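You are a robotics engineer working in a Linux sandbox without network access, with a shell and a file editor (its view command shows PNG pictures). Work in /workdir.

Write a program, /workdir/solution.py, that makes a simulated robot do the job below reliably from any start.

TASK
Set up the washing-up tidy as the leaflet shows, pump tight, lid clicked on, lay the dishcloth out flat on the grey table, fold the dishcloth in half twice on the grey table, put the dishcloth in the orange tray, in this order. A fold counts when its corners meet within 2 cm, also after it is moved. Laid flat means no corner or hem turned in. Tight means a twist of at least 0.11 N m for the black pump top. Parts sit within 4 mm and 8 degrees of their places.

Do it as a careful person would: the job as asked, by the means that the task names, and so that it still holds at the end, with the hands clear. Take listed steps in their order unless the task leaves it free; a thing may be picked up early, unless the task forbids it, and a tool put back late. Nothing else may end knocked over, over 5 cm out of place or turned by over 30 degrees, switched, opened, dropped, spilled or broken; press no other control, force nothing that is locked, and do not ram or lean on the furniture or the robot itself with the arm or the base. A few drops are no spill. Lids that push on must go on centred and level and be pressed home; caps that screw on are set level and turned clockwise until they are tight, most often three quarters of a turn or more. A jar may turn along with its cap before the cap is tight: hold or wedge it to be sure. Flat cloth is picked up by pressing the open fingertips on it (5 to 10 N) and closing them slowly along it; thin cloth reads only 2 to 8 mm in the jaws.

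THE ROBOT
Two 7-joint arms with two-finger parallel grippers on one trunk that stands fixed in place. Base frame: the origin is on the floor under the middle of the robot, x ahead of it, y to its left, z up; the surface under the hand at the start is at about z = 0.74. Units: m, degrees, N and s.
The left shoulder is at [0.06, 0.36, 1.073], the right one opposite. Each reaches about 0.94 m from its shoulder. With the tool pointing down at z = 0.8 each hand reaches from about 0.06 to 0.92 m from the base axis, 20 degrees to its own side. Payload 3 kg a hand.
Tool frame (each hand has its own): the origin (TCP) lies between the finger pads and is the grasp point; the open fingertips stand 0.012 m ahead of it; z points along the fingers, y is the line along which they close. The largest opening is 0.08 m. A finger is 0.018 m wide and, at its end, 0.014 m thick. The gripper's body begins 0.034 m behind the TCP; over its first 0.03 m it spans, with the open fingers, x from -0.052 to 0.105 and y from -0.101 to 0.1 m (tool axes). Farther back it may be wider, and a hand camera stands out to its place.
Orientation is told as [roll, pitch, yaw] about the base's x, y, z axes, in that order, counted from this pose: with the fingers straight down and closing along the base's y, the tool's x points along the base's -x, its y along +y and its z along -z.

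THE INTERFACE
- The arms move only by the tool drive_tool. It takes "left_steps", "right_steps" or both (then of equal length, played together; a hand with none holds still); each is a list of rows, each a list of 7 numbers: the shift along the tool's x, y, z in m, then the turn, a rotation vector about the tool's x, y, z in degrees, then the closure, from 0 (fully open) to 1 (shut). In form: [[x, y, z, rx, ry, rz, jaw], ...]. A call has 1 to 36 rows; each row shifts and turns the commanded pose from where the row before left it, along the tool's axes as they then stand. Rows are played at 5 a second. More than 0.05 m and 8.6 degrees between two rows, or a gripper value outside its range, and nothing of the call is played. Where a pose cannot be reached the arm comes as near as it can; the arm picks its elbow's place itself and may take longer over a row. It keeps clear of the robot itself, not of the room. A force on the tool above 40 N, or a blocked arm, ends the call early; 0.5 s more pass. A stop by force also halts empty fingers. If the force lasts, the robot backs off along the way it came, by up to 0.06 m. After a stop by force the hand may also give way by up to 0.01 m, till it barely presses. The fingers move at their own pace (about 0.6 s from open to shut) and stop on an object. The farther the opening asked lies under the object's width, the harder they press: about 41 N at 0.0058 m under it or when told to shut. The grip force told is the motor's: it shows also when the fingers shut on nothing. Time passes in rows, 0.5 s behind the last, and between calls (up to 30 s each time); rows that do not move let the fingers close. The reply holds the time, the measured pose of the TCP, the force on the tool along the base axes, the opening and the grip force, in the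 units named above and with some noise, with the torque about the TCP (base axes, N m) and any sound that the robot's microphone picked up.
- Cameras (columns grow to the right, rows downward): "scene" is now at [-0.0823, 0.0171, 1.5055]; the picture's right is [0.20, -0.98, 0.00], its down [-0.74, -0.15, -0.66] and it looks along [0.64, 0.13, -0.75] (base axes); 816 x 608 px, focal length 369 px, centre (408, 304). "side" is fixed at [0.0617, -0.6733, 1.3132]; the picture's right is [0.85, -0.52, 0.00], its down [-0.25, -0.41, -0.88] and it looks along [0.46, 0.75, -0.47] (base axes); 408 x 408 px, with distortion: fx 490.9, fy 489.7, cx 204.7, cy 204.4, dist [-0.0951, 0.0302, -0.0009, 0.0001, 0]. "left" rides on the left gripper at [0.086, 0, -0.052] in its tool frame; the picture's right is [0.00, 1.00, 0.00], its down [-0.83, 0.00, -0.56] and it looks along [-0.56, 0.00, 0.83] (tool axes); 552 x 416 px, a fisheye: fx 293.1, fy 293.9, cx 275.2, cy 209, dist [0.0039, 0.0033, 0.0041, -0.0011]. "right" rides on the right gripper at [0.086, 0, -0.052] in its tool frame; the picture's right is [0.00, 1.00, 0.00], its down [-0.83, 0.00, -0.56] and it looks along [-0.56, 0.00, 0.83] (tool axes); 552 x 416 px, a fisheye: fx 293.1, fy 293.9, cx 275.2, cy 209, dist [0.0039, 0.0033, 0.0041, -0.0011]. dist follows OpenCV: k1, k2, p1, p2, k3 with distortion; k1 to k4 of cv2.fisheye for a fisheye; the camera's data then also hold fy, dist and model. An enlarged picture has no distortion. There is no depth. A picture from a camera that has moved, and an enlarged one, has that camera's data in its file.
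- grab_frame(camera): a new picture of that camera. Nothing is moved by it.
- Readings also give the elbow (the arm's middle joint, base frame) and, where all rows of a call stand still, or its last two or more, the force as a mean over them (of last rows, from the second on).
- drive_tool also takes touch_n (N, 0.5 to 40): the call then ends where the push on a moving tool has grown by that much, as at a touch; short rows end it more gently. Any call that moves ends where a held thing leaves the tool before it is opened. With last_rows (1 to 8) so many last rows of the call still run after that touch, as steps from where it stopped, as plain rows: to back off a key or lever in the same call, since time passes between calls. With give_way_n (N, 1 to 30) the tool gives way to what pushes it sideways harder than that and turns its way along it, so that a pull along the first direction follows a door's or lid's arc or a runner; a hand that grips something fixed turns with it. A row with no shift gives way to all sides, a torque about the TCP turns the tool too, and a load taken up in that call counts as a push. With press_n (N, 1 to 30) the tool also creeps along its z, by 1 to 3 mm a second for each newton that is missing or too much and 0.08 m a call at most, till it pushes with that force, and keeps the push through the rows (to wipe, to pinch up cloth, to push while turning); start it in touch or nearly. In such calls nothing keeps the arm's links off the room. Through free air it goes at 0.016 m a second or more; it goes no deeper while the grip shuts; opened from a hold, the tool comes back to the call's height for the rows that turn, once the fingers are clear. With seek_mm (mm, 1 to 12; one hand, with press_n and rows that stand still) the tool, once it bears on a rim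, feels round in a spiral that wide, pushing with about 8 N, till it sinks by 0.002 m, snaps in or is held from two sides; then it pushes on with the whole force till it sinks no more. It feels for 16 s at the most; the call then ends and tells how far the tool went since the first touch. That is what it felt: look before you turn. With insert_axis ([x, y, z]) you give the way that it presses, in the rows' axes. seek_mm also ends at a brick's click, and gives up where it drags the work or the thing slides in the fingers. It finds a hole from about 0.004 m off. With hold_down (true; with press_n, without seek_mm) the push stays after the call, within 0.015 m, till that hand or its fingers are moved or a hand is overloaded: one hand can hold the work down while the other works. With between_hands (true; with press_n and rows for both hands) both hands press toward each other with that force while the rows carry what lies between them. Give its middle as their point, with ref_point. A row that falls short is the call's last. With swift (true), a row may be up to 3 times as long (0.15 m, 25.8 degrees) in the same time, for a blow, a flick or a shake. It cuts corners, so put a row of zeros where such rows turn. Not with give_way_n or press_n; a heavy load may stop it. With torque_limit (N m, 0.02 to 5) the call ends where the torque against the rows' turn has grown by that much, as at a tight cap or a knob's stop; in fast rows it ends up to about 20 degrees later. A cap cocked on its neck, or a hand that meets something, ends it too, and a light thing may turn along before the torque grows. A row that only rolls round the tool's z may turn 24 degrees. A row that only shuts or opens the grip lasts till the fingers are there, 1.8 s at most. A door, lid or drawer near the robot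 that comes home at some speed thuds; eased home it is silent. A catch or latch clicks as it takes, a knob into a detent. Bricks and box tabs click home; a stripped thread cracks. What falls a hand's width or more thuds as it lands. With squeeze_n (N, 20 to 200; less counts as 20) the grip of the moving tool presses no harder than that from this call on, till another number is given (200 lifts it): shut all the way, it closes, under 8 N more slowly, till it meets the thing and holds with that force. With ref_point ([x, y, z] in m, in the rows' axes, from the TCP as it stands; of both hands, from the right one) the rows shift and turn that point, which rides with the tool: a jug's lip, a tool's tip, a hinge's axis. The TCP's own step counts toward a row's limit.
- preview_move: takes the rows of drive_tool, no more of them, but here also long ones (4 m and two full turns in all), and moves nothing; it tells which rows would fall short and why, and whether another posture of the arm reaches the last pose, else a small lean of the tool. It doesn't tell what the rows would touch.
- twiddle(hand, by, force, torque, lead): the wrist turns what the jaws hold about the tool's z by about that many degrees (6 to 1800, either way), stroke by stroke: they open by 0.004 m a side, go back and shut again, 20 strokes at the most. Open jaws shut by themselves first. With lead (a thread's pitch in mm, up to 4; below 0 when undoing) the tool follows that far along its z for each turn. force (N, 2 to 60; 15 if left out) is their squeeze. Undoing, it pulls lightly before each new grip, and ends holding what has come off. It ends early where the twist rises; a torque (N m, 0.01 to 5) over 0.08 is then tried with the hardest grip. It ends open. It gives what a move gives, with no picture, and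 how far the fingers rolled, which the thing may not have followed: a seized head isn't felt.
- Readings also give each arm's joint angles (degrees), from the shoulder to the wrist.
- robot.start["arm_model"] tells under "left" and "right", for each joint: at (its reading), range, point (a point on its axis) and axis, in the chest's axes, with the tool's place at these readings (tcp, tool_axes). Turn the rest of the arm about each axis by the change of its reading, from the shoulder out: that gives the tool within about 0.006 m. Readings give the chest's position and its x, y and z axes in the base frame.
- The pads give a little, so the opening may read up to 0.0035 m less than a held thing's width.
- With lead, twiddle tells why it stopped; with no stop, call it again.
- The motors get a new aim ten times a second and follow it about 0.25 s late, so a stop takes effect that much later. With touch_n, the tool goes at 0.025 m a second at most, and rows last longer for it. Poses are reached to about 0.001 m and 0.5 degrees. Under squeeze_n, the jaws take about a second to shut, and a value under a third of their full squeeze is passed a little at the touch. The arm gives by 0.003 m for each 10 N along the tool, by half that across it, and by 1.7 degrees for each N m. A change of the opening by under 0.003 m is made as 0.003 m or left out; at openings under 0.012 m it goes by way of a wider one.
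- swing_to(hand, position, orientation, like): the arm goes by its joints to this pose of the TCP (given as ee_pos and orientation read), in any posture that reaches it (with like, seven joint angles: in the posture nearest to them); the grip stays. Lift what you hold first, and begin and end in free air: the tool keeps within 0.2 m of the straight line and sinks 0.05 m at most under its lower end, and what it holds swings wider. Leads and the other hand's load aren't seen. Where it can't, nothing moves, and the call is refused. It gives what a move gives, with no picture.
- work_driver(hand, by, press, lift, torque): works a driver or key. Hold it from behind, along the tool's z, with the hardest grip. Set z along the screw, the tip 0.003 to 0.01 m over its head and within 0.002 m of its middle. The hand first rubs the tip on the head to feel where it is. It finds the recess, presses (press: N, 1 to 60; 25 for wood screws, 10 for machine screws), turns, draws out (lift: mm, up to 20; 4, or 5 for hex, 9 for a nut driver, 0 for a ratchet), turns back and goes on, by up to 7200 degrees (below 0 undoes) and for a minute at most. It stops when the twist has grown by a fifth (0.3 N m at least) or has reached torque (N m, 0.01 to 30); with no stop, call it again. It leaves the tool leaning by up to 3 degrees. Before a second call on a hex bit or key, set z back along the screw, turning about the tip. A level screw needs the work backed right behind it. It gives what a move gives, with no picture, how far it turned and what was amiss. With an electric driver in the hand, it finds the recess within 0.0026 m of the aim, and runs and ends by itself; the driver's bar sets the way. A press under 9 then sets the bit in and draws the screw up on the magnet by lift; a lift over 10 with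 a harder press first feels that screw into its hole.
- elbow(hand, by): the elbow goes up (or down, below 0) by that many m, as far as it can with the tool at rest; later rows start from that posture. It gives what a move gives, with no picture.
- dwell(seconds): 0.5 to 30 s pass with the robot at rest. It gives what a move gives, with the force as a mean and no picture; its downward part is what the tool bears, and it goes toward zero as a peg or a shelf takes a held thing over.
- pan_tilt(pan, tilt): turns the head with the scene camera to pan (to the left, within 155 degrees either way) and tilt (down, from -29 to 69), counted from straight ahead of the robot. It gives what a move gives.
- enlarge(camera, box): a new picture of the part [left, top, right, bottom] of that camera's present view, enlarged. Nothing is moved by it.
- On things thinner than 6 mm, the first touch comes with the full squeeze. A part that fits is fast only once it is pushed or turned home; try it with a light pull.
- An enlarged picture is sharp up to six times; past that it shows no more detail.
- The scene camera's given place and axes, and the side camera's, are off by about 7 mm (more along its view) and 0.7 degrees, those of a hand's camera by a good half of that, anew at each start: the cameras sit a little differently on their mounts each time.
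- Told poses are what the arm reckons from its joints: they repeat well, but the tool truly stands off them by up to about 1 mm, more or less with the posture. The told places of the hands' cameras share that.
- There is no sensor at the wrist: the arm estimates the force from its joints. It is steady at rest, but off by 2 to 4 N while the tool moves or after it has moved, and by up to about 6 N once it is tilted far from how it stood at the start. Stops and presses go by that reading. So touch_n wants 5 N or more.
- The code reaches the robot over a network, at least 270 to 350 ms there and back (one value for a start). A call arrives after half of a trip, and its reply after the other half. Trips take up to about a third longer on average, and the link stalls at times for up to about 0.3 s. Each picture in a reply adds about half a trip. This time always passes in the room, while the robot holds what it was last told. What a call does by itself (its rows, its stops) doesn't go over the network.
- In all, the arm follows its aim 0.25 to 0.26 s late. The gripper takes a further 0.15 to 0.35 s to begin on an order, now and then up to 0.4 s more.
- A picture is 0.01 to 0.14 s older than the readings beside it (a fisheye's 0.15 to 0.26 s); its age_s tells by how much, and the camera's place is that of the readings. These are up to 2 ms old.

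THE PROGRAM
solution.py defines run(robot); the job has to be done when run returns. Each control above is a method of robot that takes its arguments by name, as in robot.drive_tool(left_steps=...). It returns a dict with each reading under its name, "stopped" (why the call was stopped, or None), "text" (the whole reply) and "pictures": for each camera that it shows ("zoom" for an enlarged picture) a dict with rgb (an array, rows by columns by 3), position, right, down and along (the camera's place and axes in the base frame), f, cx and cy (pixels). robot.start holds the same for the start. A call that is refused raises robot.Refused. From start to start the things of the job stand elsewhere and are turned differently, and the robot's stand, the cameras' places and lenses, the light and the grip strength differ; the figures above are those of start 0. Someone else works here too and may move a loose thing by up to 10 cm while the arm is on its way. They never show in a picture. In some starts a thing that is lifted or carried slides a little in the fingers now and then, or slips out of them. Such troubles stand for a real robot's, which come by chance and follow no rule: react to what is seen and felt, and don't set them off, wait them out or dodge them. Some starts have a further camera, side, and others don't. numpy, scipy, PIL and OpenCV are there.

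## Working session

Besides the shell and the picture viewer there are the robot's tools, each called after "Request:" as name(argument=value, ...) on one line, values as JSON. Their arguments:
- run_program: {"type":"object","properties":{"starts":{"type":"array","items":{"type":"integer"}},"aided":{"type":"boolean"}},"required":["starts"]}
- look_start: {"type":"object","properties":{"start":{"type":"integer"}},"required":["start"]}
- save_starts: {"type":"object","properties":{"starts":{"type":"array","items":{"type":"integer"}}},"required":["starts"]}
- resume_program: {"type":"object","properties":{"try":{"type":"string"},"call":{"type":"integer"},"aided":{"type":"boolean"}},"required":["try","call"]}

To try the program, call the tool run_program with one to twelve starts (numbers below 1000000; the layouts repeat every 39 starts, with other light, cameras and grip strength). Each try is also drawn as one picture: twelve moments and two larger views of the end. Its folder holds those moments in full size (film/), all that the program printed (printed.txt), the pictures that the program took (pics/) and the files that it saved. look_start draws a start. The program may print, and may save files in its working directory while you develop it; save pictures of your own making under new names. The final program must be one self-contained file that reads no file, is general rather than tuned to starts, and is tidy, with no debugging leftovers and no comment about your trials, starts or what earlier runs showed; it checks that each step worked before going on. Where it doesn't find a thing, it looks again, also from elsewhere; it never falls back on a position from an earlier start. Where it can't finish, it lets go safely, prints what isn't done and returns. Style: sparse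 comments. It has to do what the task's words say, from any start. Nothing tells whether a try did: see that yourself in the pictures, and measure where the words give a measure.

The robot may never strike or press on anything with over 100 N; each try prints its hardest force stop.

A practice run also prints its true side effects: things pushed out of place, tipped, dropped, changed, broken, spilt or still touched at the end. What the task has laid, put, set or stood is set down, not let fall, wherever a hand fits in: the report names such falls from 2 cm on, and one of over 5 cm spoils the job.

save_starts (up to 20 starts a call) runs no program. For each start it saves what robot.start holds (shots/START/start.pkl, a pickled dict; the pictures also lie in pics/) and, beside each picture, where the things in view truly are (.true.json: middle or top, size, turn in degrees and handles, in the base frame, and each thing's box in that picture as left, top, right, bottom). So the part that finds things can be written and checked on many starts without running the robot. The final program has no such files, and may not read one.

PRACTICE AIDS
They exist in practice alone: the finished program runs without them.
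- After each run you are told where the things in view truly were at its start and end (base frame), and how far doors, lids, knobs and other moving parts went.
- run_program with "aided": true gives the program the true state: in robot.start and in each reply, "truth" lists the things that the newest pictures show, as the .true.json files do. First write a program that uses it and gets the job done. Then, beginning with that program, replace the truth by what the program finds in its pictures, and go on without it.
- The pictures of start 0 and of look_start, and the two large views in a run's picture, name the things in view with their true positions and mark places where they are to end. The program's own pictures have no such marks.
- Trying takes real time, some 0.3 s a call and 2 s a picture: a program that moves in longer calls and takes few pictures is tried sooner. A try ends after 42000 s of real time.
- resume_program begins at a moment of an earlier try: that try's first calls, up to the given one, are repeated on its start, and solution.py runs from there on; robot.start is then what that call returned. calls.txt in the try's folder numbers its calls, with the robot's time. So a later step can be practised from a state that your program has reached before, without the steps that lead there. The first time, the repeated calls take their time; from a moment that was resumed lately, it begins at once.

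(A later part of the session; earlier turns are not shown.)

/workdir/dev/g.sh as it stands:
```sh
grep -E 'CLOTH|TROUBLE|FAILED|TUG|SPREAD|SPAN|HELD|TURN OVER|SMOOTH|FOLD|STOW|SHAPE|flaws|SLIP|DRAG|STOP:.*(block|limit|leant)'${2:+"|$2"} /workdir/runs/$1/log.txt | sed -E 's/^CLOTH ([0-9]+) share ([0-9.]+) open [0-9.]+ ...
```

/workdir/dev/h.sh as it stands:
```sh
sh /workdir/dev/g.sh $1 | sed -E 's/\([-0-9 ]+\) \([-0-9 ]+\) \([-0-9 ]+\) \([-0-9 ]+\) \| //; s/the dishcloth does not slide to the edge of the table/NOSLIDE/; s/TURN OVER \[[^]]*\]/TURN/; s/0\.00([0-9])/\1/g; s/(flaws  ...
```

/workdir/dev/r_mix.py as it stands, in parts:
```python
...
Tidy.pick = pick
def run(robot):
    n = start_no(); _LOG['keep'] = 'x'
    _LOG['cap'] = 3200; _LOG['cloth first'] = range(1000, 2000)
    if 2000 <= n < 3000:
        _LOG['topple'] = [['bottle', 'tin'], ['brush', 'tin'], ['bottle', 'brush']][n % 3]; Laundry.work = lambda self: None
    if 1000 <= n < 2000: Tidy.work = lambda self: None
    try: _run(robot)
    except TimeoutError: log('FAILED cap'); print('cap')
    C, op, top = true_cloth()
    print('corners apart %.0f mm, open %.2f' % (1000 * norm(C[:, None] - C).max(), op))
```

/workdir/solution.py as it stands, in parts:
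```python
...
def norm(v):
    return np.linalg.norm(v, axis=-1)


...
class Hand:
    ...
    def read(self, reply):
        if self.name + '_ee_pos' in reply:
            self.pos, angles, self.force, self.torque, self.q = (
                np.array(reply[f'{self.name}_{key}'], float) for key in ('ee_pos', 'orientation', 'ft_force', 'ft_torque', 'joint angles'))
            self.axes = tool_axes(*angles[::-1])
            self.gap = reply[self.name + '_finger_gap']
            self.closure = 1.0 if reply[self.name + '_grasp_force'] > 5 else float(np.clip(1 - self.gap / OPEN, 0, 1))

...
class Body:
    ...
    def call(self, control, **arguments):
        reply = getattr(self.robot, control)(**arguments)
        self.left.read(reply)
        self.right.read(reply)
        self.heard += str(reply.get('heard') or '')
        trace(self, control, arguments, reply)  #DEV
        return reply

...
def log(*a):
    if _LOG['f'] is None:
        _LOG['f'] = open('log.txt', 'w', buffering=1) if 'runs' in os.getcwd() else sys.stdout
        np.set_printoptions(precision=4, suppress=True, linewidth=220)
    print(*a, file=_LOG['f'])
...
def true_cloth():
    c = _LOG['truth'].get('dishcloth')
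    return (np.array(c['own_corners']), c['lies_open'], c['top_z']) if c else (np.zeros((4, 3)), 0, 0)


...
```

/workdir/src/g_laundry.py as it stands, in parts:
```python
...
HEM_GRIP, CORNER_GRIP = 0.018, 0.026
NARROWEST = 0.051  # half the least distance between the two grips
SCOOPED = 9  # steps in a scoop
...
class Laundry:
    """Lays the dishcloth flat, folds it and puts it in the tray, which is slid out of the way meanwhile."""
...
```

```bash
cd /workdir/dev; sh h.sh 038_start168 | tail -42 | cut -c1-170; sh h.sh 035_start1056 | tail -45 | cut -c1-150
```

```text
C9 0.92 h31 227 309 277 307 HELD [18, 18] 
C10 1.02 h8 268 335 273 333 SMOOTH 
C11 1.02 h6 271 336 274 333 flaws [-0.32 0.97 0.81 0.71 0.72 0.53 0.54] FOLD 
C12 0.99 h7 269 333 274 329 HELD [18, 18] SMOOTH 
C13 0.53 h14 261 31 278 10 SHAPE [276 172 288 167.] errors [ 3 5 17 2.] FOLD 
C14 0.53 h14 263 30 278 11 HELD [28, 25] SMOOTH 
C15 0.27 h24 12 29 36 16 SHAPE [162 139 188 142.] errors [-8 2 15 -3.] STOW 
C16 0.27 h22 12 28 35 18 HELD [3] !! the grip has missed 
(+1) C18 0.27 h21 14 28 38 18 STOW 
C19 0.27 h21 13 28 38 21 HELD [3] !! the grip has missed 
(+1) C21 0.28 h21 14 28 39 18 STOW 
C22 0.28 h20 14 27 39 21 HELD [28] !! the grip has missed 
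(+1) C24 0.28 h20 14 28 40 18 !! the dishcloth cannot be gripped 
(+1) C26 0.28 h20 14 28 40 18 SPREAD away [0.08, 0.32] nip 0 SLIP HELD [8, 46] !! the grip has missed 
C27 0.26 h29 10 21 38 14 TUG 0.29 0.18 
C28 0.27 h28 9 22 38 15 TUG 0.25 0.29 
C29 0.27 h28 16 22 39 20 SPREAD away [0.27, 0.32] nip 1 HELD [35, 18] !! the two grips are too close along the cloth 
C30 0.28 h22 10 23 54 35 TUG 0.28 0.27 
C31 0.29 h22 10 22 53 34 TUG 0.27 0.28 
C32 0.29 h22 11 21 50 33 SPREAD away [0.24, 0.19] nip 2 HELD [64, 0.0] !! the grip has missed 
C33 0.29 h27 15 27 60 37 TUG 0.21 0.19 
C34 0.29 h19 15 28 58 35 SPREAD away [0.30, 0.28] nip 0 HELD [16, 39] !! the two grips are too close along the cloth 
C35 0.23 h44 36 30 29 30 TUG 0.32 0.24 
C36 0.24 h38 38 30 25 28 TUG 0.29 0.29 SPREAD toward [0.29, 0.27] nip 1 HELD [21, 85] !! the two grips are too close along the cloth 
C37 0.27 h31 35 29 38 46 SPREAD away [0.10, 0.12] nip 2 HELD [39, 46] SPAN 0.205 39 39 
C38 0.27 h43 147 42 62 70 TUG 0.34 0.33 
C39 0.33 h32 167 36 120 67 TUG 0.26 0.12 
C40 0.35 h30 179 38 116 76 SPREAD toward [0.12, 0.26] nip 0 HELD [41, 18] !! the two grips are too close along the cloth 
C41 0.33 h32 168 44 70 70 TUG 0.26 0.27 
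C42 0.35 h26 175 43 80 66 TUG 0.27 0.27 
C43 0.35 h26 174 43 80 66 SPREAD toward [0.33, 0.27] nip 1 HELD [46, 37] SPAN 0.237 25 18 
C44 0.42 h34 143 103 157 50 TUG 0.28 0.09 
C45 0.43 h35 144 111 155 56 TUG 0.25 0.09 SPREAD toward [0.09, 0.25] nip 0 HELD [28, 0.0106] !! the grip has missed 
C46 0.42 h42 139 113 143 60 TUG 0.29 0.26 SPREAD toward [0.26, 0.29] nip 1 HELD [48, 46] !! the two grips are too close along the cloth 
(+1) C48 0.47 h42 140 139 143 67 SPREAD away [0.17, 0.22] nip 0 SLIP HELD [28, 3] !! the two grips are too close along the cloth 
C49 0.52 h29 218 117 146 176 SPREAD toward [0.27, 0.18] nip 1 HELD [0.0101, 0.0] !! the grip has missed 
C50 0.52 h27 219 114 151 173 SPREAD away [0.17, 0.16] nip 2 HELD [28, 28] !! the two grips are too close along the cloth 
C51 0.51 h23 200 148 162 171 SPREAD toward [0.23, 0.30] nip 0 HELD [62, 25] SPAN 0.296 25 25 
C52 0.69 h17 270 324 263 182 TURN 0.33 
C53 0.69 h15 269 321 265 181 HELD [18, 18] 
C54 1.00 h16 264 324 270 328 SMOOTH 
C55 1.00 h14 268 326 269 329 flaws [0.02 0.68 0.91 0.58 0.85 0.51 0.58] FOLD FAILED cap 
(+1) C8 0.98 h14 270 330 273 329 SMOOTH 
C9 0.99 h16 273 335 274 330 TURN 0.33 
C10 0.98 h16 276 334 272 325 HELD [2, 2] 
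C11 1.01 h28 273 333 271 330 SMOOTH 
(+1) C13 1.01 h35 275 334 253 325 flaws [-0.21 0.88 1.18 1.83 0.89 0.61 0.56] TURN 0.33 
C14 1.01 h19 273 334 276 330 !! there is no free way for the right arm 
(+1) C16 1.01 h13 274 332 274 332 SMOOTH 
C17 1.01 h8 274 332 276 334 flaws [-0.27 0.72 0.78 0.71 0.85 0.62 0.54] FOLD 
C18 1.01 h17 273 333 277 329 HELD [19, 19] SMOOTH 
C19 0.51 h8 274 2 275 2 SHAPE [278 167 274 167.] errors [ 4 -1 -0 -1.] FOLD 
C20 0.51 h8 270 2 272 4 HELD [27, 26] SMOOTH 
C21 0.27 h15 7 2 7 7 SHAPE [172 137 170 140.] errors [5 1 3 2.] STOW 
C22 0.25 h37 12 10 5 8 !! neither hand can do that 
(+1) C24 0.26 h19 8 3 4 7 STOW 
C25 0.26 h32 20 10 8 9 !! neither hand can do that 
(+1) C27 0.27 h18 6 1 5 8 STOW 
C28 0.26 h30 17 10 7 8 !! neither hand can do that 
(+1) C30 0.27 h18 6 2 3 7 !! the dishcloth cannot be gripped 
(+2) C33 0.26 h18 7 2 3 9 SPREAD away [0.10, 0.08] nip 0 HELD [44, 56] !! the two grips are too close along the cloth 
C34 0.24 h42 59 2 58 15 TUG 0.27 0.09 
C35 0.24 h42 60 2 58 14 TUG 0.26 0.09 
C36 0.24 h42 59 2 57 14 SPREAD toward [0.20, 0.08] nip 1 HELD [22, 27] SPAN 0.278 22 26 
C37 0.33 h23 222 19 243 11 TUG 0.19 0.08 
C38 0.33 h23 222 18 243 12 TUG 0.17 0.08 
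(+1) C40 0.34 h23 220 19 244 11 TUG 0.15 0.08 
C41 0.34 h23 221 20 245 12 TUG 0.14 0.08 
C42 0.34 h23 219 20 244 12 TUG 0.14 0.08 
C43 0.34 h24 221 19 246 11 TUG 0.15 0.08 
(+1) C45 0.34 h23 222 21 247 12 TUG 0.14 0.08 
C46 0.34 h23 222 20 247 12 TUG 0.14 0.08 SPREAD away [0.14, 0.08] nip 0 HELD [19, 27] !! the two grips are too close along the cloth 
C47 0.33 h23 210 22 226 13 TUG 0.19 0.31 
C48 0.34 h24 232 22 246 14 TUG 0.16 0.22 
(+1) C50 0.35 h24 234 17 250 17 TUG 0.20 0.13 
C51 0.36 h24 237 16 253 17 TUG 0.19 0.13 SPREAD away [0.19, 0.13] nip 0 HELD [41, 53] SLIP SPAN 0.196 0.0 44 
C52 0.24 h33 59 21 66 40 TUG 0.33 0.35 
C53 0.25 h31 63 18 68 39 TUG 0.31 0.27 
(+1) C55 0.28 h30 102 13 106 40 TUG 0.19 0.15 
C56 0.28 h28 103 12 106 40 TUG 0.16 0.15 
(+1) C58 0.28 h29 100 14 106 39 TUG 0.12 0.15 
C59 0.29 h28 102 14 111 40 TUG 0.15 0.14 
C60 0.29 h27 101 14 112 40 SPREAD away [0.13, 0.14] nip 0 HELD [41, 27] SPAN 0.288 36 27 
C61 0.33 h51 243 118 245 21 TUG 0.34 0.18 SPREAD away [0.34, 0.18] nip 0 HELD [61, 32] SPAN 0.239 43 32 
(+1) C63 0.56 h35 273 160 209 118 SPREAD away [0.10, 0.09] nip 0 HELD [26, 0.0] !! the grip has missed 
C64 0.53 h33 261 157 211 111 SPREAD toward [0.13, 0.33] nip 1 HELD [31, 49] SPAN 0.226 26 2 !! the dishcloth does not lie flat 
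C65 0.90 h39 245 264 272 280 !! the dishcloth does not lie flat FAILED the dishcloth does not lie flat 
```

```bash
cd /workdir; sed -i 's/^NARROWEST = 0.051/NARROWEST = 0.056/' src/g_laundry.py; python3 - <<'E'
p='/workdir/dev/r_mix.py'; s=open(p).read()
s=s.replace("def run(robot):\n","""_scoop = Laundry.scoop
def scoop(self, plan, least):
    _scoop(self, plan, least)
    self.body.call('grab_frame', camera='scene'); C = true_cloth()[0]; left = list(plan)[0]
    log('   SCOOPED', np.round(1000 * (C[np.argsort(C[:, 0])] - left.pos)).astype(int).tolist(), 'span %.0f' % (1000 * norm(left.pos - list(plan)[-1].pos)))
Laundry.scoop = scoop
def run(robot):
""")
open(p,'w').write(s)
E
sh dev/b.sh r_mix mod; sh dev/b.sh r_mix; python3 -c "import ast;ast.parse(open('/workdir/solution.py').read())"; grep -n "NARROWEST" solution.py
```

```text
1743:NARROWEST = 0.056  # half the least distance between the two grips
2130:        for half in np.arange(max(hem / 2 - 0.04 - 0.015 * min(self.fumbles, 2), NARROWEST), max(hem / 2 - 0.02, 0.07), 0.007):
```

Request:
run_program(starts=[234,236,237,239,240,242,243,245,246,249,251,252], aided=true)

```text
start 234: the program ran to its end; ended at 1006 s after 427 calls; force stops 0; side effects: none; picture: runs/046_start234/film.png
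truly, at the start (base frame, m): tidy base middle [0.737, 0.398, 0.751], turned 91.0 degrees; brown soap bottle middle [0.527, 0.503, 0.789], turned 24.0 degrees; brush dish middle [0.478, 0.295, 0.754], turned 95.0 degrees; steel tin middle [0.61, 0.525, 0.777], turned -11.0 degrees; round pot brush middle [0.485, 0.383, 0.772], turned 107.0 degrees; black pump top middle [0.606, 0.327, 0.754], turned -64.0 degrees; wooden tin lid middle [0.639, 0.242, 0.748], turned -25.0 degrees; dishcloth middle [0.654, 0.066, 0.756], its own corners [[0.624, 0.073, 0.741], [0.607, 0.003, 0.748], [0.685, -0.021, 0.741], [0.691, 0.191, 0.741]], 28% lying open; grey table top [0.748, 0.14, 0.74], turned -90.0 degrees; tray top [0.556, -0.181, 0.744], turned -96.0 degrees; orange tray middle [0.556, -0.181, 0.751], turned -96.0 degrees; pump block middle [0.589, 0.421, 0.768], turned -72.0 degrees
truly, at the end (base frame, m): tidy base middle [0.737, 0.398, 0.751], turned 91.0 degrees; brown soap bottle middle [0.737, 0.328, 0.795], turned 113.0 degrees; brush dish middle [0.736, 0.398, 0.76], turned -175.0 degrees; steel tin middle [0.735, 0.467, 0.783], turned -42.0 degrees; round pot brush middle [0.735, 0.398, 0.782], turned 76.0 degrees; black pump top middle [0.746, 0.328, 0.827], turned 90.0 degrees; wooden tin lid middle [0.735, 0.467, 0.823], turned 15.0 degrees; dishcloth middle [0.549, -0.175, 0.748], its own corners [[0.475, -0.104, 0.751], [0.478, -0.099, 0.745], [0.476, -0.1, 0.748], [0.476, -0.1, 0.75]], 26% lying open; grey table top [0.748, 0.14, 0.74], turned -90.0 degrees; tray top [0.555, -0.182, 0.744], turned -96.0 degrees; pump block middle [0.589, 0.421, 0.768], turned -72.0 degrees
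The tidy is set up and the folded dishcloth is in the tray.
corners apart 8 mm, open 0.26

start 236: the program ran to its end; ended at 885 s after 385 calls; force stops 0; side effects: none; picture: runs/046_start236/film.png
truly, at the start (base frame, m): tidy base middle [0.664, 0.339, 0.751], turned -96.0 degrees; brown soap bottle middle [0.444, 0.458, 0.789], turned 160.0 degrees; brush dish middle [0.369, 0.359, 0.754], turned -142.0 degrees; steel tin middle [0.556, 0.473, 0.777], turned -24.0 degrees; round pot brush middle [0.386, 0.167, 0.772], turned -106.0 degrees; black pump top middle [0.487, 0.263, 0.754], turned -42.0 degrees; wooden tin lid middle [0.337, 0.253, 0.748], turned -122.0 degrees; dishcloth middle [0.565, 0.037, 0.757], its own corners [[0.536, 0.033, 0.741], [0.512, -0.031, 0.762], [0.579, -0.066, 0.741], [0.676, 0.149, 0.741]], 35% lying open; grey table top [0.648, 0.09, 0.74], turned -90.0 degrees; tray top [0.625, -0.176, 0.744], turned -104.0 degrees; orange tray middle [0.625, -0.176, 0.751], turned -104.0 degrees; pump block middle [0.536, 0.373, 0.768], turned -77.0 degrees
truly, at the end (base frame, m): tidy base middle [0.663, 0.339, 0.751], turned -96.0 degrees; brown soap bottle middle [0.672, 0.409, 0.795], turned 101.0 degrees; brush dish middle [0.663, 0.338, 0.76], turned 148.0 degrees; steel tin middle [0.606, 0.483, 0.762], turned -77.0 degrees; round pot brush middle [0.663, 0.337, 0.782], turned -117.0 degrees; black pump top middle [0.663, 0.411, 0.827], turned -98.0 degrees; wooden tin lid middle [0.337, 0.253, 0.748], turned -122.0 degrees; dishcloth middle [0.565, 0.037, 0.757], its own corners [[0.536, 0.033, 0.741], [0.512, -0.031, 0.762], [0.579, -0.066, 0.741], [0.676, 0.149, 0.741]], 35% lying open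; grey table top [0.648, 0.09, 0.74], turned -90.0 degrees; tray top [0.625, -0.176, 0.744], turned -104.0 degrees; pump block middle [0.538, 0.372, 0.768], turned -78.0 degrees; drip stand insert middle [0.774, -0.635, 0.937], turned -90.0 degrees; drip stand middle [0.779, -0.635, 0.926], turned -90.0 degrees
Not done: setting up the tidy; laying out, folding and stowing the dishcloth (the tin cannot be reached).
corners apart 244 mm, open 0.35

start 237: the program ran to its end; ended at 1007 s after 451 calls; force stops 0; side effects: none; picture: runs/046_start237/film.png
truly, at the start (base frame, m): tidy base middle [0.598, 0.44, 0.751], turned -4.0 degrees; brown soap bottle middle [0.401, 0.389, 0.789], turned -25.0 degrees; brush dish middle [0.36, 0.129, 0.754], turned 49.0 degrees; steel tin middle [0.612, 0.202, 0.777], turned -81.0 degrees; round pot brush middle [0.424, 0.495, 0.772], turned -159.0 degrees; black pump top middle [0.602, 0.292, 0.754], turned -131.0 degrees; wooden tin lid middle [0.448, 0.202, 0.748], turned 20.0 degrees; dishcloth middle [0.54, 0.022, 0.759], its own corners [[0.514, 0.026, 0.741], [0.48, -0.049, 0.75], [0.543, -0.063, 0.743], [0.619, 0.145, 0.741]], 29% lying open; grey table top [0.648, 0.09, 0.74], turned -90.0 degrees; tray top [0.506, -0.174, 0.744], turned -80.0 degrees; pump block middle [0.511, 0.35, 0.768], turned -91.0 degrees; orange tray middle [0.506, -0.174, 0.751], turned -80.0 degrees; tidy leaflet middle [0.84, 0.24, 0.873], turned -90.0 degrees
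truly, at the end (base frame, m): tidy base middle [0.598, 0.44, 0.751], turned -4.0 degrees; brown soap bottle middle [0.527, 0.443, 0.795], turned 177.0 degrees; brush dish middle [0.598, 0.439, 0.76], turned -31.0 degrees; steel tin middle [0.667, 0.435, 0.783], turned -129.0 degrees; round pot brush middle [0.599, 0.438, 0.782], turned -129.0 degrees; black pump top middle [0.527, 0.435, 0.827], turned -2.0 degrees; wooden tin lid middle [0.667, 0.434, 0.824], turned 39.0 degrees; dishcloth middle [0.494, -0.171, 0.748], its own corners [[0.403, -0.123, 0.751], [0.402, -0.125, 0.745], [0.403, -0.126, 0.747], [0.402, -0.121, 0.749]], 26% lying open; grey table top [0.648, 0.09, 0.74], turned -90.0 degrees; tray top [0.504, -0.175, 0.744], turned -80.0 degrees; pump block middle [0.511, 0.35, 0.768], turned -91.0 degrees; drip stand insert middle [0.774, -0.635, 0.937], turned -90.0 degrees; drip stand middle [0.779, -0.635, 0.926], turned -90.0 degrees
The tidy is set up and the folded dishcloth is in the tray.
corners apart 6 mm, open 0.26

start 239: the program ran to its end; ended at 957 s after 425 calls; force stops 0; side effects: none; picture: runs/046_start239/film.png
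truly, at the start (base frame, m): tidy base middle [0.697, 0.333, 0.751], turned 71.0 degrees; brown soap bottle middle [0.64, 0.515, 0.789], turned -145.0 degrees; brush dish middle [0.395, 0.522, 0.754], turned 77.0 degrees; steel tin middle [0.413, 0.235, 0.777], turned -12.0 degrees; round pot brush middle [0.429, 0.337, 0.772], turned 83.0 degrees; black pump top middle [0.511, 0.507, 0.754], turned 51.0 degrees; wooden tin lid middle [0.572, 0.243, 0.748], turned 114.0 degrees; dishcloth middle [0.655, 0.064, 0.758], its own corners [[0.624, 0.071, 0.741], [0.581, 0.01, 0.746], [0.639, -0.007, 0.75], [0.664, 0.117, 0.759]], 25% lying open; grey table top [0.698, 0.14, 0.74], turned -90.0 degrees; tray top [0.642, -0.128, 0.744], turned -72.0 degrees; orange tray middle [0.642, -0.128, 0.751], turned -72.0 degrees; pump block middle [0.552, 0.363, 0.768], turned -121.0 degrees; tidy leaflet middle [0.91, 0.287, 0.873], turned -90.0 degrees
truly, at the end (base frame, m): tidy base middle [0.697, 0.333, 0.751], turned 71.0 degrees; brown soap bottle middle [0.674, 0.265, 0.795], turned 7.0 degrees; brush dish middle [0.698, 0.331, 0.76], turned -104.0 degrees; steel tin middle [0.72, 0.399, 0.783], turned -41.0 degrees; round pot brush middle [0.697, 0.332, 0.782], turned 133.0 degrees; black pump top middle [0.682, 0.263, 0.827], turned 73.0 degrees; wooden tin lid middle [0.72, 0.399, 0.823], turned 124.0 degrees; dishcloth middle [0.636, -0.125, 0.748], its own corners [[0.539, -0.092, 0.751], [0.539, -0.087, 0.745], [0.541, -0.084, 0.749], [0.538, -0.088, 0.75]], 27% lying open; grey table top [0.698, 0.14, 0.74], turned -90.0 degrees; tray top [0.644, -0.129, 0.744], turned -72.0 degrees; pump block middle [0.552, 0.363, 0.768], turned -121.0 degrees
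The tidy is set up and the folded dishcloth is in the tray.
corners apart 8 mm, open 0.27

start 240: the program ran to its end; ended at 1240 s after 537 calls; force stops 0; side effects: none; picture: runs/046_start240/film.png
truly, at the start (base frame, m): tidy base middle [0.712, 0.293, 0.751], turned 89.0 degrees; brown soap bottle middle [0.718, 0.522, 0.789], turned 74.0 degrees; brush dish middle [0.611, 0.445, 0.754], turned 25.0 degrees; steel tin middle [0.447, 0.201, 0.777], turned -145.0 degrees; round pot brush middle [0.613, 0.197, 0.772], turned -21.0 degrees; black pump top middle [0.418, 0.46, 0.754], turned 96.0 degrees; wooden tin lid middle [0.605, 0.279, 0.748], turned -152.0 degrees; dishcloth middle [0.592, 0.032, 0.759], its own corners [[0.576, 0.046, 0.741], [0.543, -0.019, 0.768], [0.567, -0.038, 0.808], [0.712, 0.113, 0.745]], 21% lying open; grey table top [0.698, 0.09, 0.74], turned -90.0 degrees; tray top [0.551, -0.172, 0.744], turned -82.0 degrees; pump block middle [0.527, 0.359, 0.768], turned -111.0 degrees; orange tray middle [0.551, -0.172, 0.751], turned -82.0 degrees
truly, at the end (base frame, m): tidy base middle [0.709, 0.292, 0.751], turned 87.0 degrees; brown soap bottle middle [0.706, 0.223, 0.795], turned -172.0 degrees; brush dish middle [0.708, 0.292, 0.76], turned -145.0 degrees; steel tin middle [0.712, 0.362, 0.783], turned -75.0 degrees; round pot brush middle [0.707, 0.291, 0.782], turned -21.0 degrees; black pump top middle [0.715, 0.223, 0.827], turned 86.0 degrees; wooden tin lid middle [0.712, 0.362, 0.823], turned -175.0 degrees; dishcloth middle [0.547, -0.168, 0.749], its own corners [[0.454, -0.117, 0.754], [0.455, -0.119, 0.745], [0.46, -0.123, 0.747], [0.463, -0.108, 0.751]], 26% lying open; grey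 table top [0.698, 0.09, 0.74], turned -90.0 degrees; tray top [0.552, -0.174, 0.744], turned -83.0 degrees; pump block middle [0.527, 0.359, 0.768], turned -111.0 degrees
The tidy is set up and the folded dishcloth is in the tray.
corners apart 16 mm, open 0.26

start 242: the program ran to its end; ended at 1915 s after 905 calls; force stops 5, the hardest at 73 N; side effects: none; picture: runs/046_start242/film.png
truly, at the start (base frame, m): tidy base middle [0.582, 0.363, 0.751], turned -89.0 degrees; brown soap bottle middle [0.399, 0.317, 0.789], turned -4.0 degrees; brush dish middle [0.425, 0.515, 0.754], turned 67.0 degrees; steel tin middle [0.49, 0.336, 0.777], turned -170.0 degrees; round pot brush middle [0.52, 0.562, 0.772], turned -44.0 degrees; black pump top middle [0.376, 0.184, 0.754], turned -11.0 degrees; wooden tin lid middle [0.335, 0.511, 0.748], turned -103.0 degrees; dishcloth middle [0.504, 0.096, 0.755], its own corners [[0.478, 0.106, 0.741], [0.466, -0.003, 0.741], [0.48, 0.009, 0.744], [0.603, 0.208, 0.741]], 27% lying open; grey table top [0.598, 0.14, 0.74], turned -90.0 degrees; tray top [0.434, -0.174, 0.744], turned -92.0 degrees; pump block middle [0.481, 0.427, 0.768], turned -70.0 degrees; orange tray middle [0.434, -0.174, 0.751], turned -92.0 degrees
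truly, at the end (base frame, m): tidy base middle [0.583, 0.362, 0.751], turned -89.0 degrees; brown soap bottle middle [0.581, 0.432, 0.795], turned 68.0 degrees; brush dish middle [0.582, 0.361, 0.76], turned -124.0 degrees; steel tin middle [0.584, 0.292, 0.783], turned -59.0 degrees; round pot brush middle [0.58, 0.36, 0.782], turned -74.0 degrees; black pump top middle [0.573, 0.432, 0.827], turned -87.0 degrees; wooden tin lid middle [0.584, 0.292, 0.823], turned -152.0 degrees; dishcloth middle [0.428, -0.166, 0.748], its own corners [[0.351, -0.098, 0.749], [0.346, -0.11, 0.758], [0.349, -0.102, 0.752], [0.349, -0.099, 0.75]], 26% lying open; grey table top [0.598, 0.14, 0.74], turned -90.0 degrees; tray top [0.434, -0.174, 0.744], turned -92.0 degrees; pump block middle [0.481, 0.427, 0.768], turned -70.0 degrees; drip stand insert middle [0.724, -0.585, 0.937], turned -90.0 degrees; drip stand middle [0.729, -0.585, 0.926], turned -90.0 degrees
The tidy is set up and the folded dishcloth is in the tray.
corners apart 16 mm, open 0.26

start 243: the program ran to its end; ended at 524 s after 244 calls; force stops 1, the hardest at 40 N; side effects: none; picture: runs/046_start243/film.png
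truly, at the start (base frame, m): tidy base middle [0.793, 0.359, 0.751], turned 101.0 degrees; brown soap bottle middle [0.576, 0.506, 0.789], turned 75.0 degrees; brush dish middle [0.509, 0.406, 0.754], turned 81.0 degrees; steel tin middle [0.613, 0.214, 0.777], turned 105.0 degrees; round pot brush middle [0.501, 0.482, 0.772], turned 8.0 degrees; black pump top middle [0.703, 0.486, 0.761], turned 25.0 degrees; wooden tin lid middle [0.539, 0.315, 0.748], turned -16.0 degrees; dishcloth middle [0.678, -0.014, 0.757], its own corners [[0.653, -0.008, 0.741], [0.63, -0.069, 0.749], [0.662, -0.104, 0.741], [0.769, 0.093, 0.751]], 28% lying open; grey table top [0.748, 0.09, 0.74], turned -90.0 degrees; tray top [0.659, -0.225, 0.744], turned -87.0 degrees; pump block middle [0.61, 0.397, 0.768], turned -68.0 degrees
truly, at the end (base frame, m): tidy base middle [0.794, 0.361, 0.751], turned 101.0 degrees; brown soap bottle middle [0.807, 0.293, 0.795], turned 168.0 degrees; brush dish middle [0.793, 0.361, 0.76], turned -169.0 degrees; steel tin middle [0.613, 0.214, 0.777], turned 105.0 degrees; round pot brush middle [0.731, 0.433, 0.772], turned -85.0 degrees; black pump top middle [0.815, 0.295, 0.827], turned 100.0 degrees; wooden tin lid middle [0.539, 0.315, 0.748], turned -16.0 degrees; dishcloth middle [0.678, -0.014, 0.757], its own corners [[0.653, -0.008, 0.741], [0.63, -0.069, 0.749], [0.662, -0.104, 0.741], [0.769, 0.093, 0.751]], 28% lying open; grey table top [0.748, 0.09, 0.74], turned -90.0 degrees; tray top [0.659, -0.225, 0.744], turned -87.0 degrees; pump block middle [0.61, 0.397, 0.768], turned -68.0 degrees
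Not done: setting up the tidy; laying out, folding and stowing the dishcloth (cannot find the brush).
corners apart 224 mm, open 0.28

start 245: the program ran to its end; ended at 1017 s after 441 calls; force stops 0; side effects: none; picture: runs/046_start245/film.png
truly, at the start (base frame, m): tidy base middle [0.609, 0.369, 0.751], turned -91.0 degrees; brown soap bottle middle [0.507, 0.394, 0.789], turned -85.0 degrees; brush dish middle [0.416, 0.358, 0.754], turned -128.0 degrees; steel tin middle [0.421, 0.494, 0.777], turned 167.0 degrees; round pot brush middle [0.406, 0.275, 0.772], turned -96.0 degrees; black pump top middle [0.715, 0.353, 0.754], turned -38.0 degrees; wooden tin lid middle [0.334, 0.202, 0.748], turned -119.0 degrees; dishcloth middle [0.558, 0.041, 0.758], its own corners [[0.535, 0.049, 0.741], [0.5, 0.018, 0.761], [0.539, -0.049, 0.741], [0.661, 0.136, 0.741]], 29% lying open; grey table top [0.648, 0.09, 0.74], turned -90.0 degrees; tray top [0.512, -0.226, 0.744], turned -94.0 degrees; orange tray middle [0.512, -0.226, 0.751], turned -94.0 degrees; pump block middle [0.523, 0.269, 0.768], turned -87.0 degrees
truly, at the end (base frame, m): tidy base middle [0.609, 0.369, 0.751], turned -92.0 degrees; brown soap bottle middle [0.61, 0.439, 0.795], turned 13.0 degrees; brush dish middle [0.609, 0.368, 0.76], turned 71.0 degrees; steel tin middle [0.606, 0.3, 0.783], turned 157.0 degrees; round pot brush middle [0.609, 0.368, 0.782], turned -165.0 degrees; black pump top middle [0.602, 0.44, 0.827], turned -92.0 degrees; wooden tin lid middle [0.606, 0.3, 0.823], turned -175.0 degrees; dishcloth middle [0.507, -0.218, 0.748], its own corners [[0.428, -0.151, 0.751], [0.433, -0.147, 0.745], [0.435, -0.146, 0.75], [0.429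, -0.147, 0.75]], 27% lying open; grey table top [0.648, 0.09, 0.74], turned -90.0 degrees; tray top [0.512, -0.225, 0.744], turned -94.0 degrees; pump block middle [0.523, 0.269, 0.768], turned -87.0 degrees; drip stand insert middle [0.774, -0.635, 0.937], turned -90.0 degrees; drip stand middle [0.779, -0.635, 0.926], turned -90.0 degrees
The tidy is set up and the folded dishcloth is in the tray.
corners apart 9 mm, open 0.27

start 246: the program ran to its end; ended at 225 s after 81 calls; force stops 0; side effects: st pump on the floor; picture: runs/046_start246/film.png
truly, at the start (base frame, m): tidy base middle [0.853, 0.324, 0.751], turned -102.0 degrees; brown soap bottle middle [0.731, 0.196, 0.789], turned -6.0 degrees; brush dish middle [0.604, 0.437, 0.754], turned -142.0 degrees; steel tin middle [0.695, 0.278, 0.777], turned 84.0 degrees; round pot brush middle [0.512, 0.339, 0.772], turned 118.0 degrees; black pump top middle [0.479, 0.454, 0.754], turned 133.0 degrees; wooden tin lid middle [0.7, 0.418, 0.748], turned 18.0 degrees; dishcloth middle [0.739, 0.025, 0.761], its own corners [[0.711, 0.038, 0.741], [0.708, -0.05, 0.765], [0.737, -0.059, 0.76], [0.767, 0.116, 0.745]], 20% lying open; grey table top [0.798, 0.09, 0.74], turned -90.0 degrees; tray top [0.66, -0.208, 0.744], turned -94.0 degrees; pump block middle [0.561, 0.242, 0.768], turned -108.0 degrees; orange tray middle [0.66, -0.208, 0.751], turned -94.0 degrees
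truly, at the end (base frame, m): tidy base middle [0.853, 0.324, 0.751], turned -102.0 degrees; brown soap bottle middle [0.866, 0.393, 0.795], turned 64.0 degrees; brush dish middle [0.604, 0.437, 0.754], turned -142.0 degrees; steel tin middle [0.695, 0.278, 0.777], turned 84.0 degrees; round pot brush middle [0.512, 0.339, 0.772], turned 118.0 degrees; black pump top middle [0.335, 0.393, 0.021], turned -33.0 degrees; wooden tin lid middle [0.7, 0.418, 0.748], turned 18.0 degrees; dishcloth middle [0.739, 0.025, 0.761], its own corners [[0.711, 0.038, 0.741], [0.708, -0.05, 0.765], [0.737, -0.059, 0.76], [0.767, 0.116, 0.745]], 20% lying open; grey table top [0.798, 0.09, 0.74], turned -90.0 degrees; tray top [0.66, -0.208, 0.744], turned -94.0 degrees; pump block middle [0.561, 0.242, 0.768], turned -108.0 degrees
Not done: setting up the tidy; laying out, folding and stowing the dishcloth (cannot find the pump).
corners apart 178 mm, open 0.20

start 249: the program ran to its end; ended at 949 s after 423 calls; force stops 0; side effects: none; picture: runs/046_start249/film.png
truly, at the start (base frame, m): tidy base middle [0.658, 0.422, 0.751], turned 93.0 degrees; brown soap bottle middle [0.677, 0.209, 0.789], turned 122.0 degrees; brush dish middle [0.359, 0.453, 0.754], turned -62.0 degrees; steel tin middle [0.353, 0.243, 0.777], turned -118.0 degrees; round pot brush middle [0.458, 0.33, 0.772], turned 173.0 degrees; black pump top middle [0.531, 0.362, 0.791], turned -72.0 degrees; wooden tin lid middle [0.568, 0.229, 0.748], turned -129.0 degrees; dishcloth middle [0.588, -0.006, 0.758], its own corners [[0.544, 0.007, 0.741], [0.516, -0.059, 0.758], [0.601, -0.106, 0.745], [0.689, 0.097, 0.741]], 32% lying open; grey table top [0.648, 0.09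, 0.74], turned -90.0 degrees; tray top [0.559, -0.179, 0.744], turned -90.0 degrees; pump block middle [0.54, 0.365, 0.768], turned -72.0 degrees; orange tray middle [0.559, -0.179, 0.751], turned -90.0 degrees
truly, at the end (base frame, m): tidy base middle [0.658, 0.422, 0.751], turned 92.0 degrees; brown soap bottle middle [0.662, 0.35, 0.795], turned 130.0 degrees; brush dish middle [0.659, 0.422, 0.76], turned -132.0 degrees; steel tin middle [0.655, 0.492, 0.783], turned 114.0 degrees; round pot brush middle [0.659, 0.421, 0.782], turned 162.0 degrees; black pump top middle [0.671, 0.35, 0.827], turned 89.0 degrees; wooden tin lid middle [0.655, 0.492, 0.823], turned -109.0 degrees; dishcloth middle [0.554, -0.171, 0.748], its own corners [[0.467, -0.114, 0.753], [0.47, -0.111, 0.745], [0.472, -0.11, 0.747], [0.467, -0.112, 0.748]], 26% lying open; grey table top [0.648, 0.09, 0.74], turned -90.0 degrees; tray top [0.559, -0.179, 0.744], turned -90.0 degrees; pump block middle [0.54, 0.365, 0.768], turned -72.0 degrees; drip stand insert middle [0.774, -0.635, 0.937], turned -90.0 degrees; drip stand middle [0.779, -0.635, 0.926], turned -90.0 degrees
The tidy is set up and the folded dishcloth is in the tray.
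corners apart 9 mm, open 0.26

start 251: the program ran to its end; ended at 1202 s after 518 calls; force stops 0; side effects: none; picture: runs/046_start251/film.png
truly, at the start (base frame, m): tidy base middle [0.679, 0.396, 0.751], turned 104.0 degrees; brown soap bottle middle [0.528, 0.462, 0.789], turned -7.0 degrees; brush dish middle [0.318, 0.277, 0.754], turned -31.0 degrees; steel tin middle [0.395, 0.102, 0.777], turned -40.0 degrees; round pot brush middle [0.444, 0.361, 0.772], turned 146.0 degrees; black pump top middle [0.482, 0.205, 0.754], turned 92.0 degrees; wooden tin lid middle [0.649, 0.222, 0.748], turned -105.0 degrees; dishcloth middle [0.573, 0.032, 0.757], its own corners [[0.546, 0.046, 0.741], [0.51, -0.003, 0.765], [0.583, -0.063, 0.742], [0.655, 0.14, 0.744]], 30% lying open; grey table top [0.648, 0.09, 0.74], turned -90.0 degrees; tray top [0.549, -0.167, 0.744], turned -94.0 degrees; orange tray middle [0.549, -0.167, 0.751], turned -94.0 degrees; pump block middle [0.557, 0.357, 0.768], turned -89.0 degrees
truly, at the end (base frame, m): tidy base middle [0.679, 0.396, 0.751], turned 104.0 degrees; brown soap bottle middle [0.696, 0.328, 0.795], turned 118.0 degrees; brush dish middle [0.678, 0.395, 0.76], turned 119.0 degrees; steel tin middle [0.661, 0.463, 0.783], turned -133.0 degrees; round pot brush middle [0.677, 0.394, 0.782], turned -103.0 degrees; black pump top middle [0.704, 0.33, 0.827], turned 105.0 degrees; wooden tin lid middle [0.661, 0.463, 0.823], turned -45.0 degrees; dishcloth middle [0.545, -0.154, 0.748], its own corners [[0.468, -0.087, 0.75], [0.466, -0.085, 0.746], [0.467, -0.086, 0.745], [0.462, -0.093, 0.75]], 27% lying open; grey table top [0.648, 0.09, 0.74], turned -90.0 degrees; tray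 top [0.548, -0.164, 0.744], turned -94.0 degrees; pump block middle [0.557, 0.357, 0.768], turned -89.0 degrees; drip stand insert middle [0.774, -0.635, 0.937], turned -90.0 degrees; drip stand middle [0.779, -0.635, 0.926], turned -90.0 degrees
The tidy is set up and the folded dishcloth is in the tray.
corners apart 10 mm, open 0.27

start 252: the program ran to its end; ended at 953 s after 419 calls; force stops 0; side effects: none; picture: runs/046_start252/film.png
truly, at the start (base frame, m): tidy base middle [0.644, 0.295, 0.751], turned -93.0 degrees; brown soap bottle middle [0.55, 0.374, 0.789], turned 73.0 degrees; brush dish middle [0.344, 0.443, 0.754], turned 64.0 degrees; steel tin middle [0.348, 0.322, 0.777], turned 176.0 degrees; round pot brush middle [0.58, 0.468, 0.772], turned 139.0 degrees; black pump top middle [0.424, 0.352, 0.754], turned 179.0 degrees; wooden tin lid middle [0.343, 0.181, 0.748], turned 26.0 degrees; dishcloth middle [0.565, 0.095, 0.758], its own corners [[0.522, 0.107, 0.741], [0.508, 0.018, 0.763], [0.565, 0.011, 0.741], [0.654, 0.205, 0.775]], 32% lying open; grey table top [0.648, 0.09, 0.74], turned -90.0 degrees; tray top [0.586, -0.171, 0.744], turned -80.0 degrees; orange tray middle [0.586, -0.171, 0.751], turned -80.0 degrees; pump block middle [0.532, 0.258, 0.768], turned -97.0 degrees; tidy leaflet middle [0.858, 0.299, 0.873], turned -92.0 degrees
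truly, at the end (base frame, m): tidy base middle [0.643, 0.295, 0.751], turned -93.0 degrees; brown soap bottle middle [0.648, 0.366, 0.795], turned -114.0 degrees; brush dish middle [0.642, 0.295, 0.76], turned -126.0 degrees; steel tin middle [0.638, 0.224, 0.783], turned 105.0 degrees; round pot brush middle [0.641, 0.294, 0.782], turned 120.0 degrees; black pump top middle [0.639, 0.365, 0.827], turned -86.0 degrees; wooden tin lid middle [0.638, 0.224, 0.823], turned -14.0 degrees; dishcloth middle [0.573, -0.167, 0.748], its own corners [[0.479, -0.126, 0.75], [0.482, -0.112, 0.745], [0.487, -0.111, 0.75], [0.483, -0.118, 0.75]], 27% lying open; grey table top [0.648, 0.09, 0.74], turned -90.0 degrees; tray top [0.582, -0.17, 0.744], turned -80.0 degrees; pump block middle [0.532, 0.258, 0.768], turned -97.0 degrees; drip stand insert middle [0.774, -0.635, 0.937], turned -90.0 degrees; drip stand middle [0.779, -0.635, 0.926], turned -90.0 degrees
The tidy is set up and the folded dishcloth is in the tray.
corners apart 17 mm, open 0.27
```

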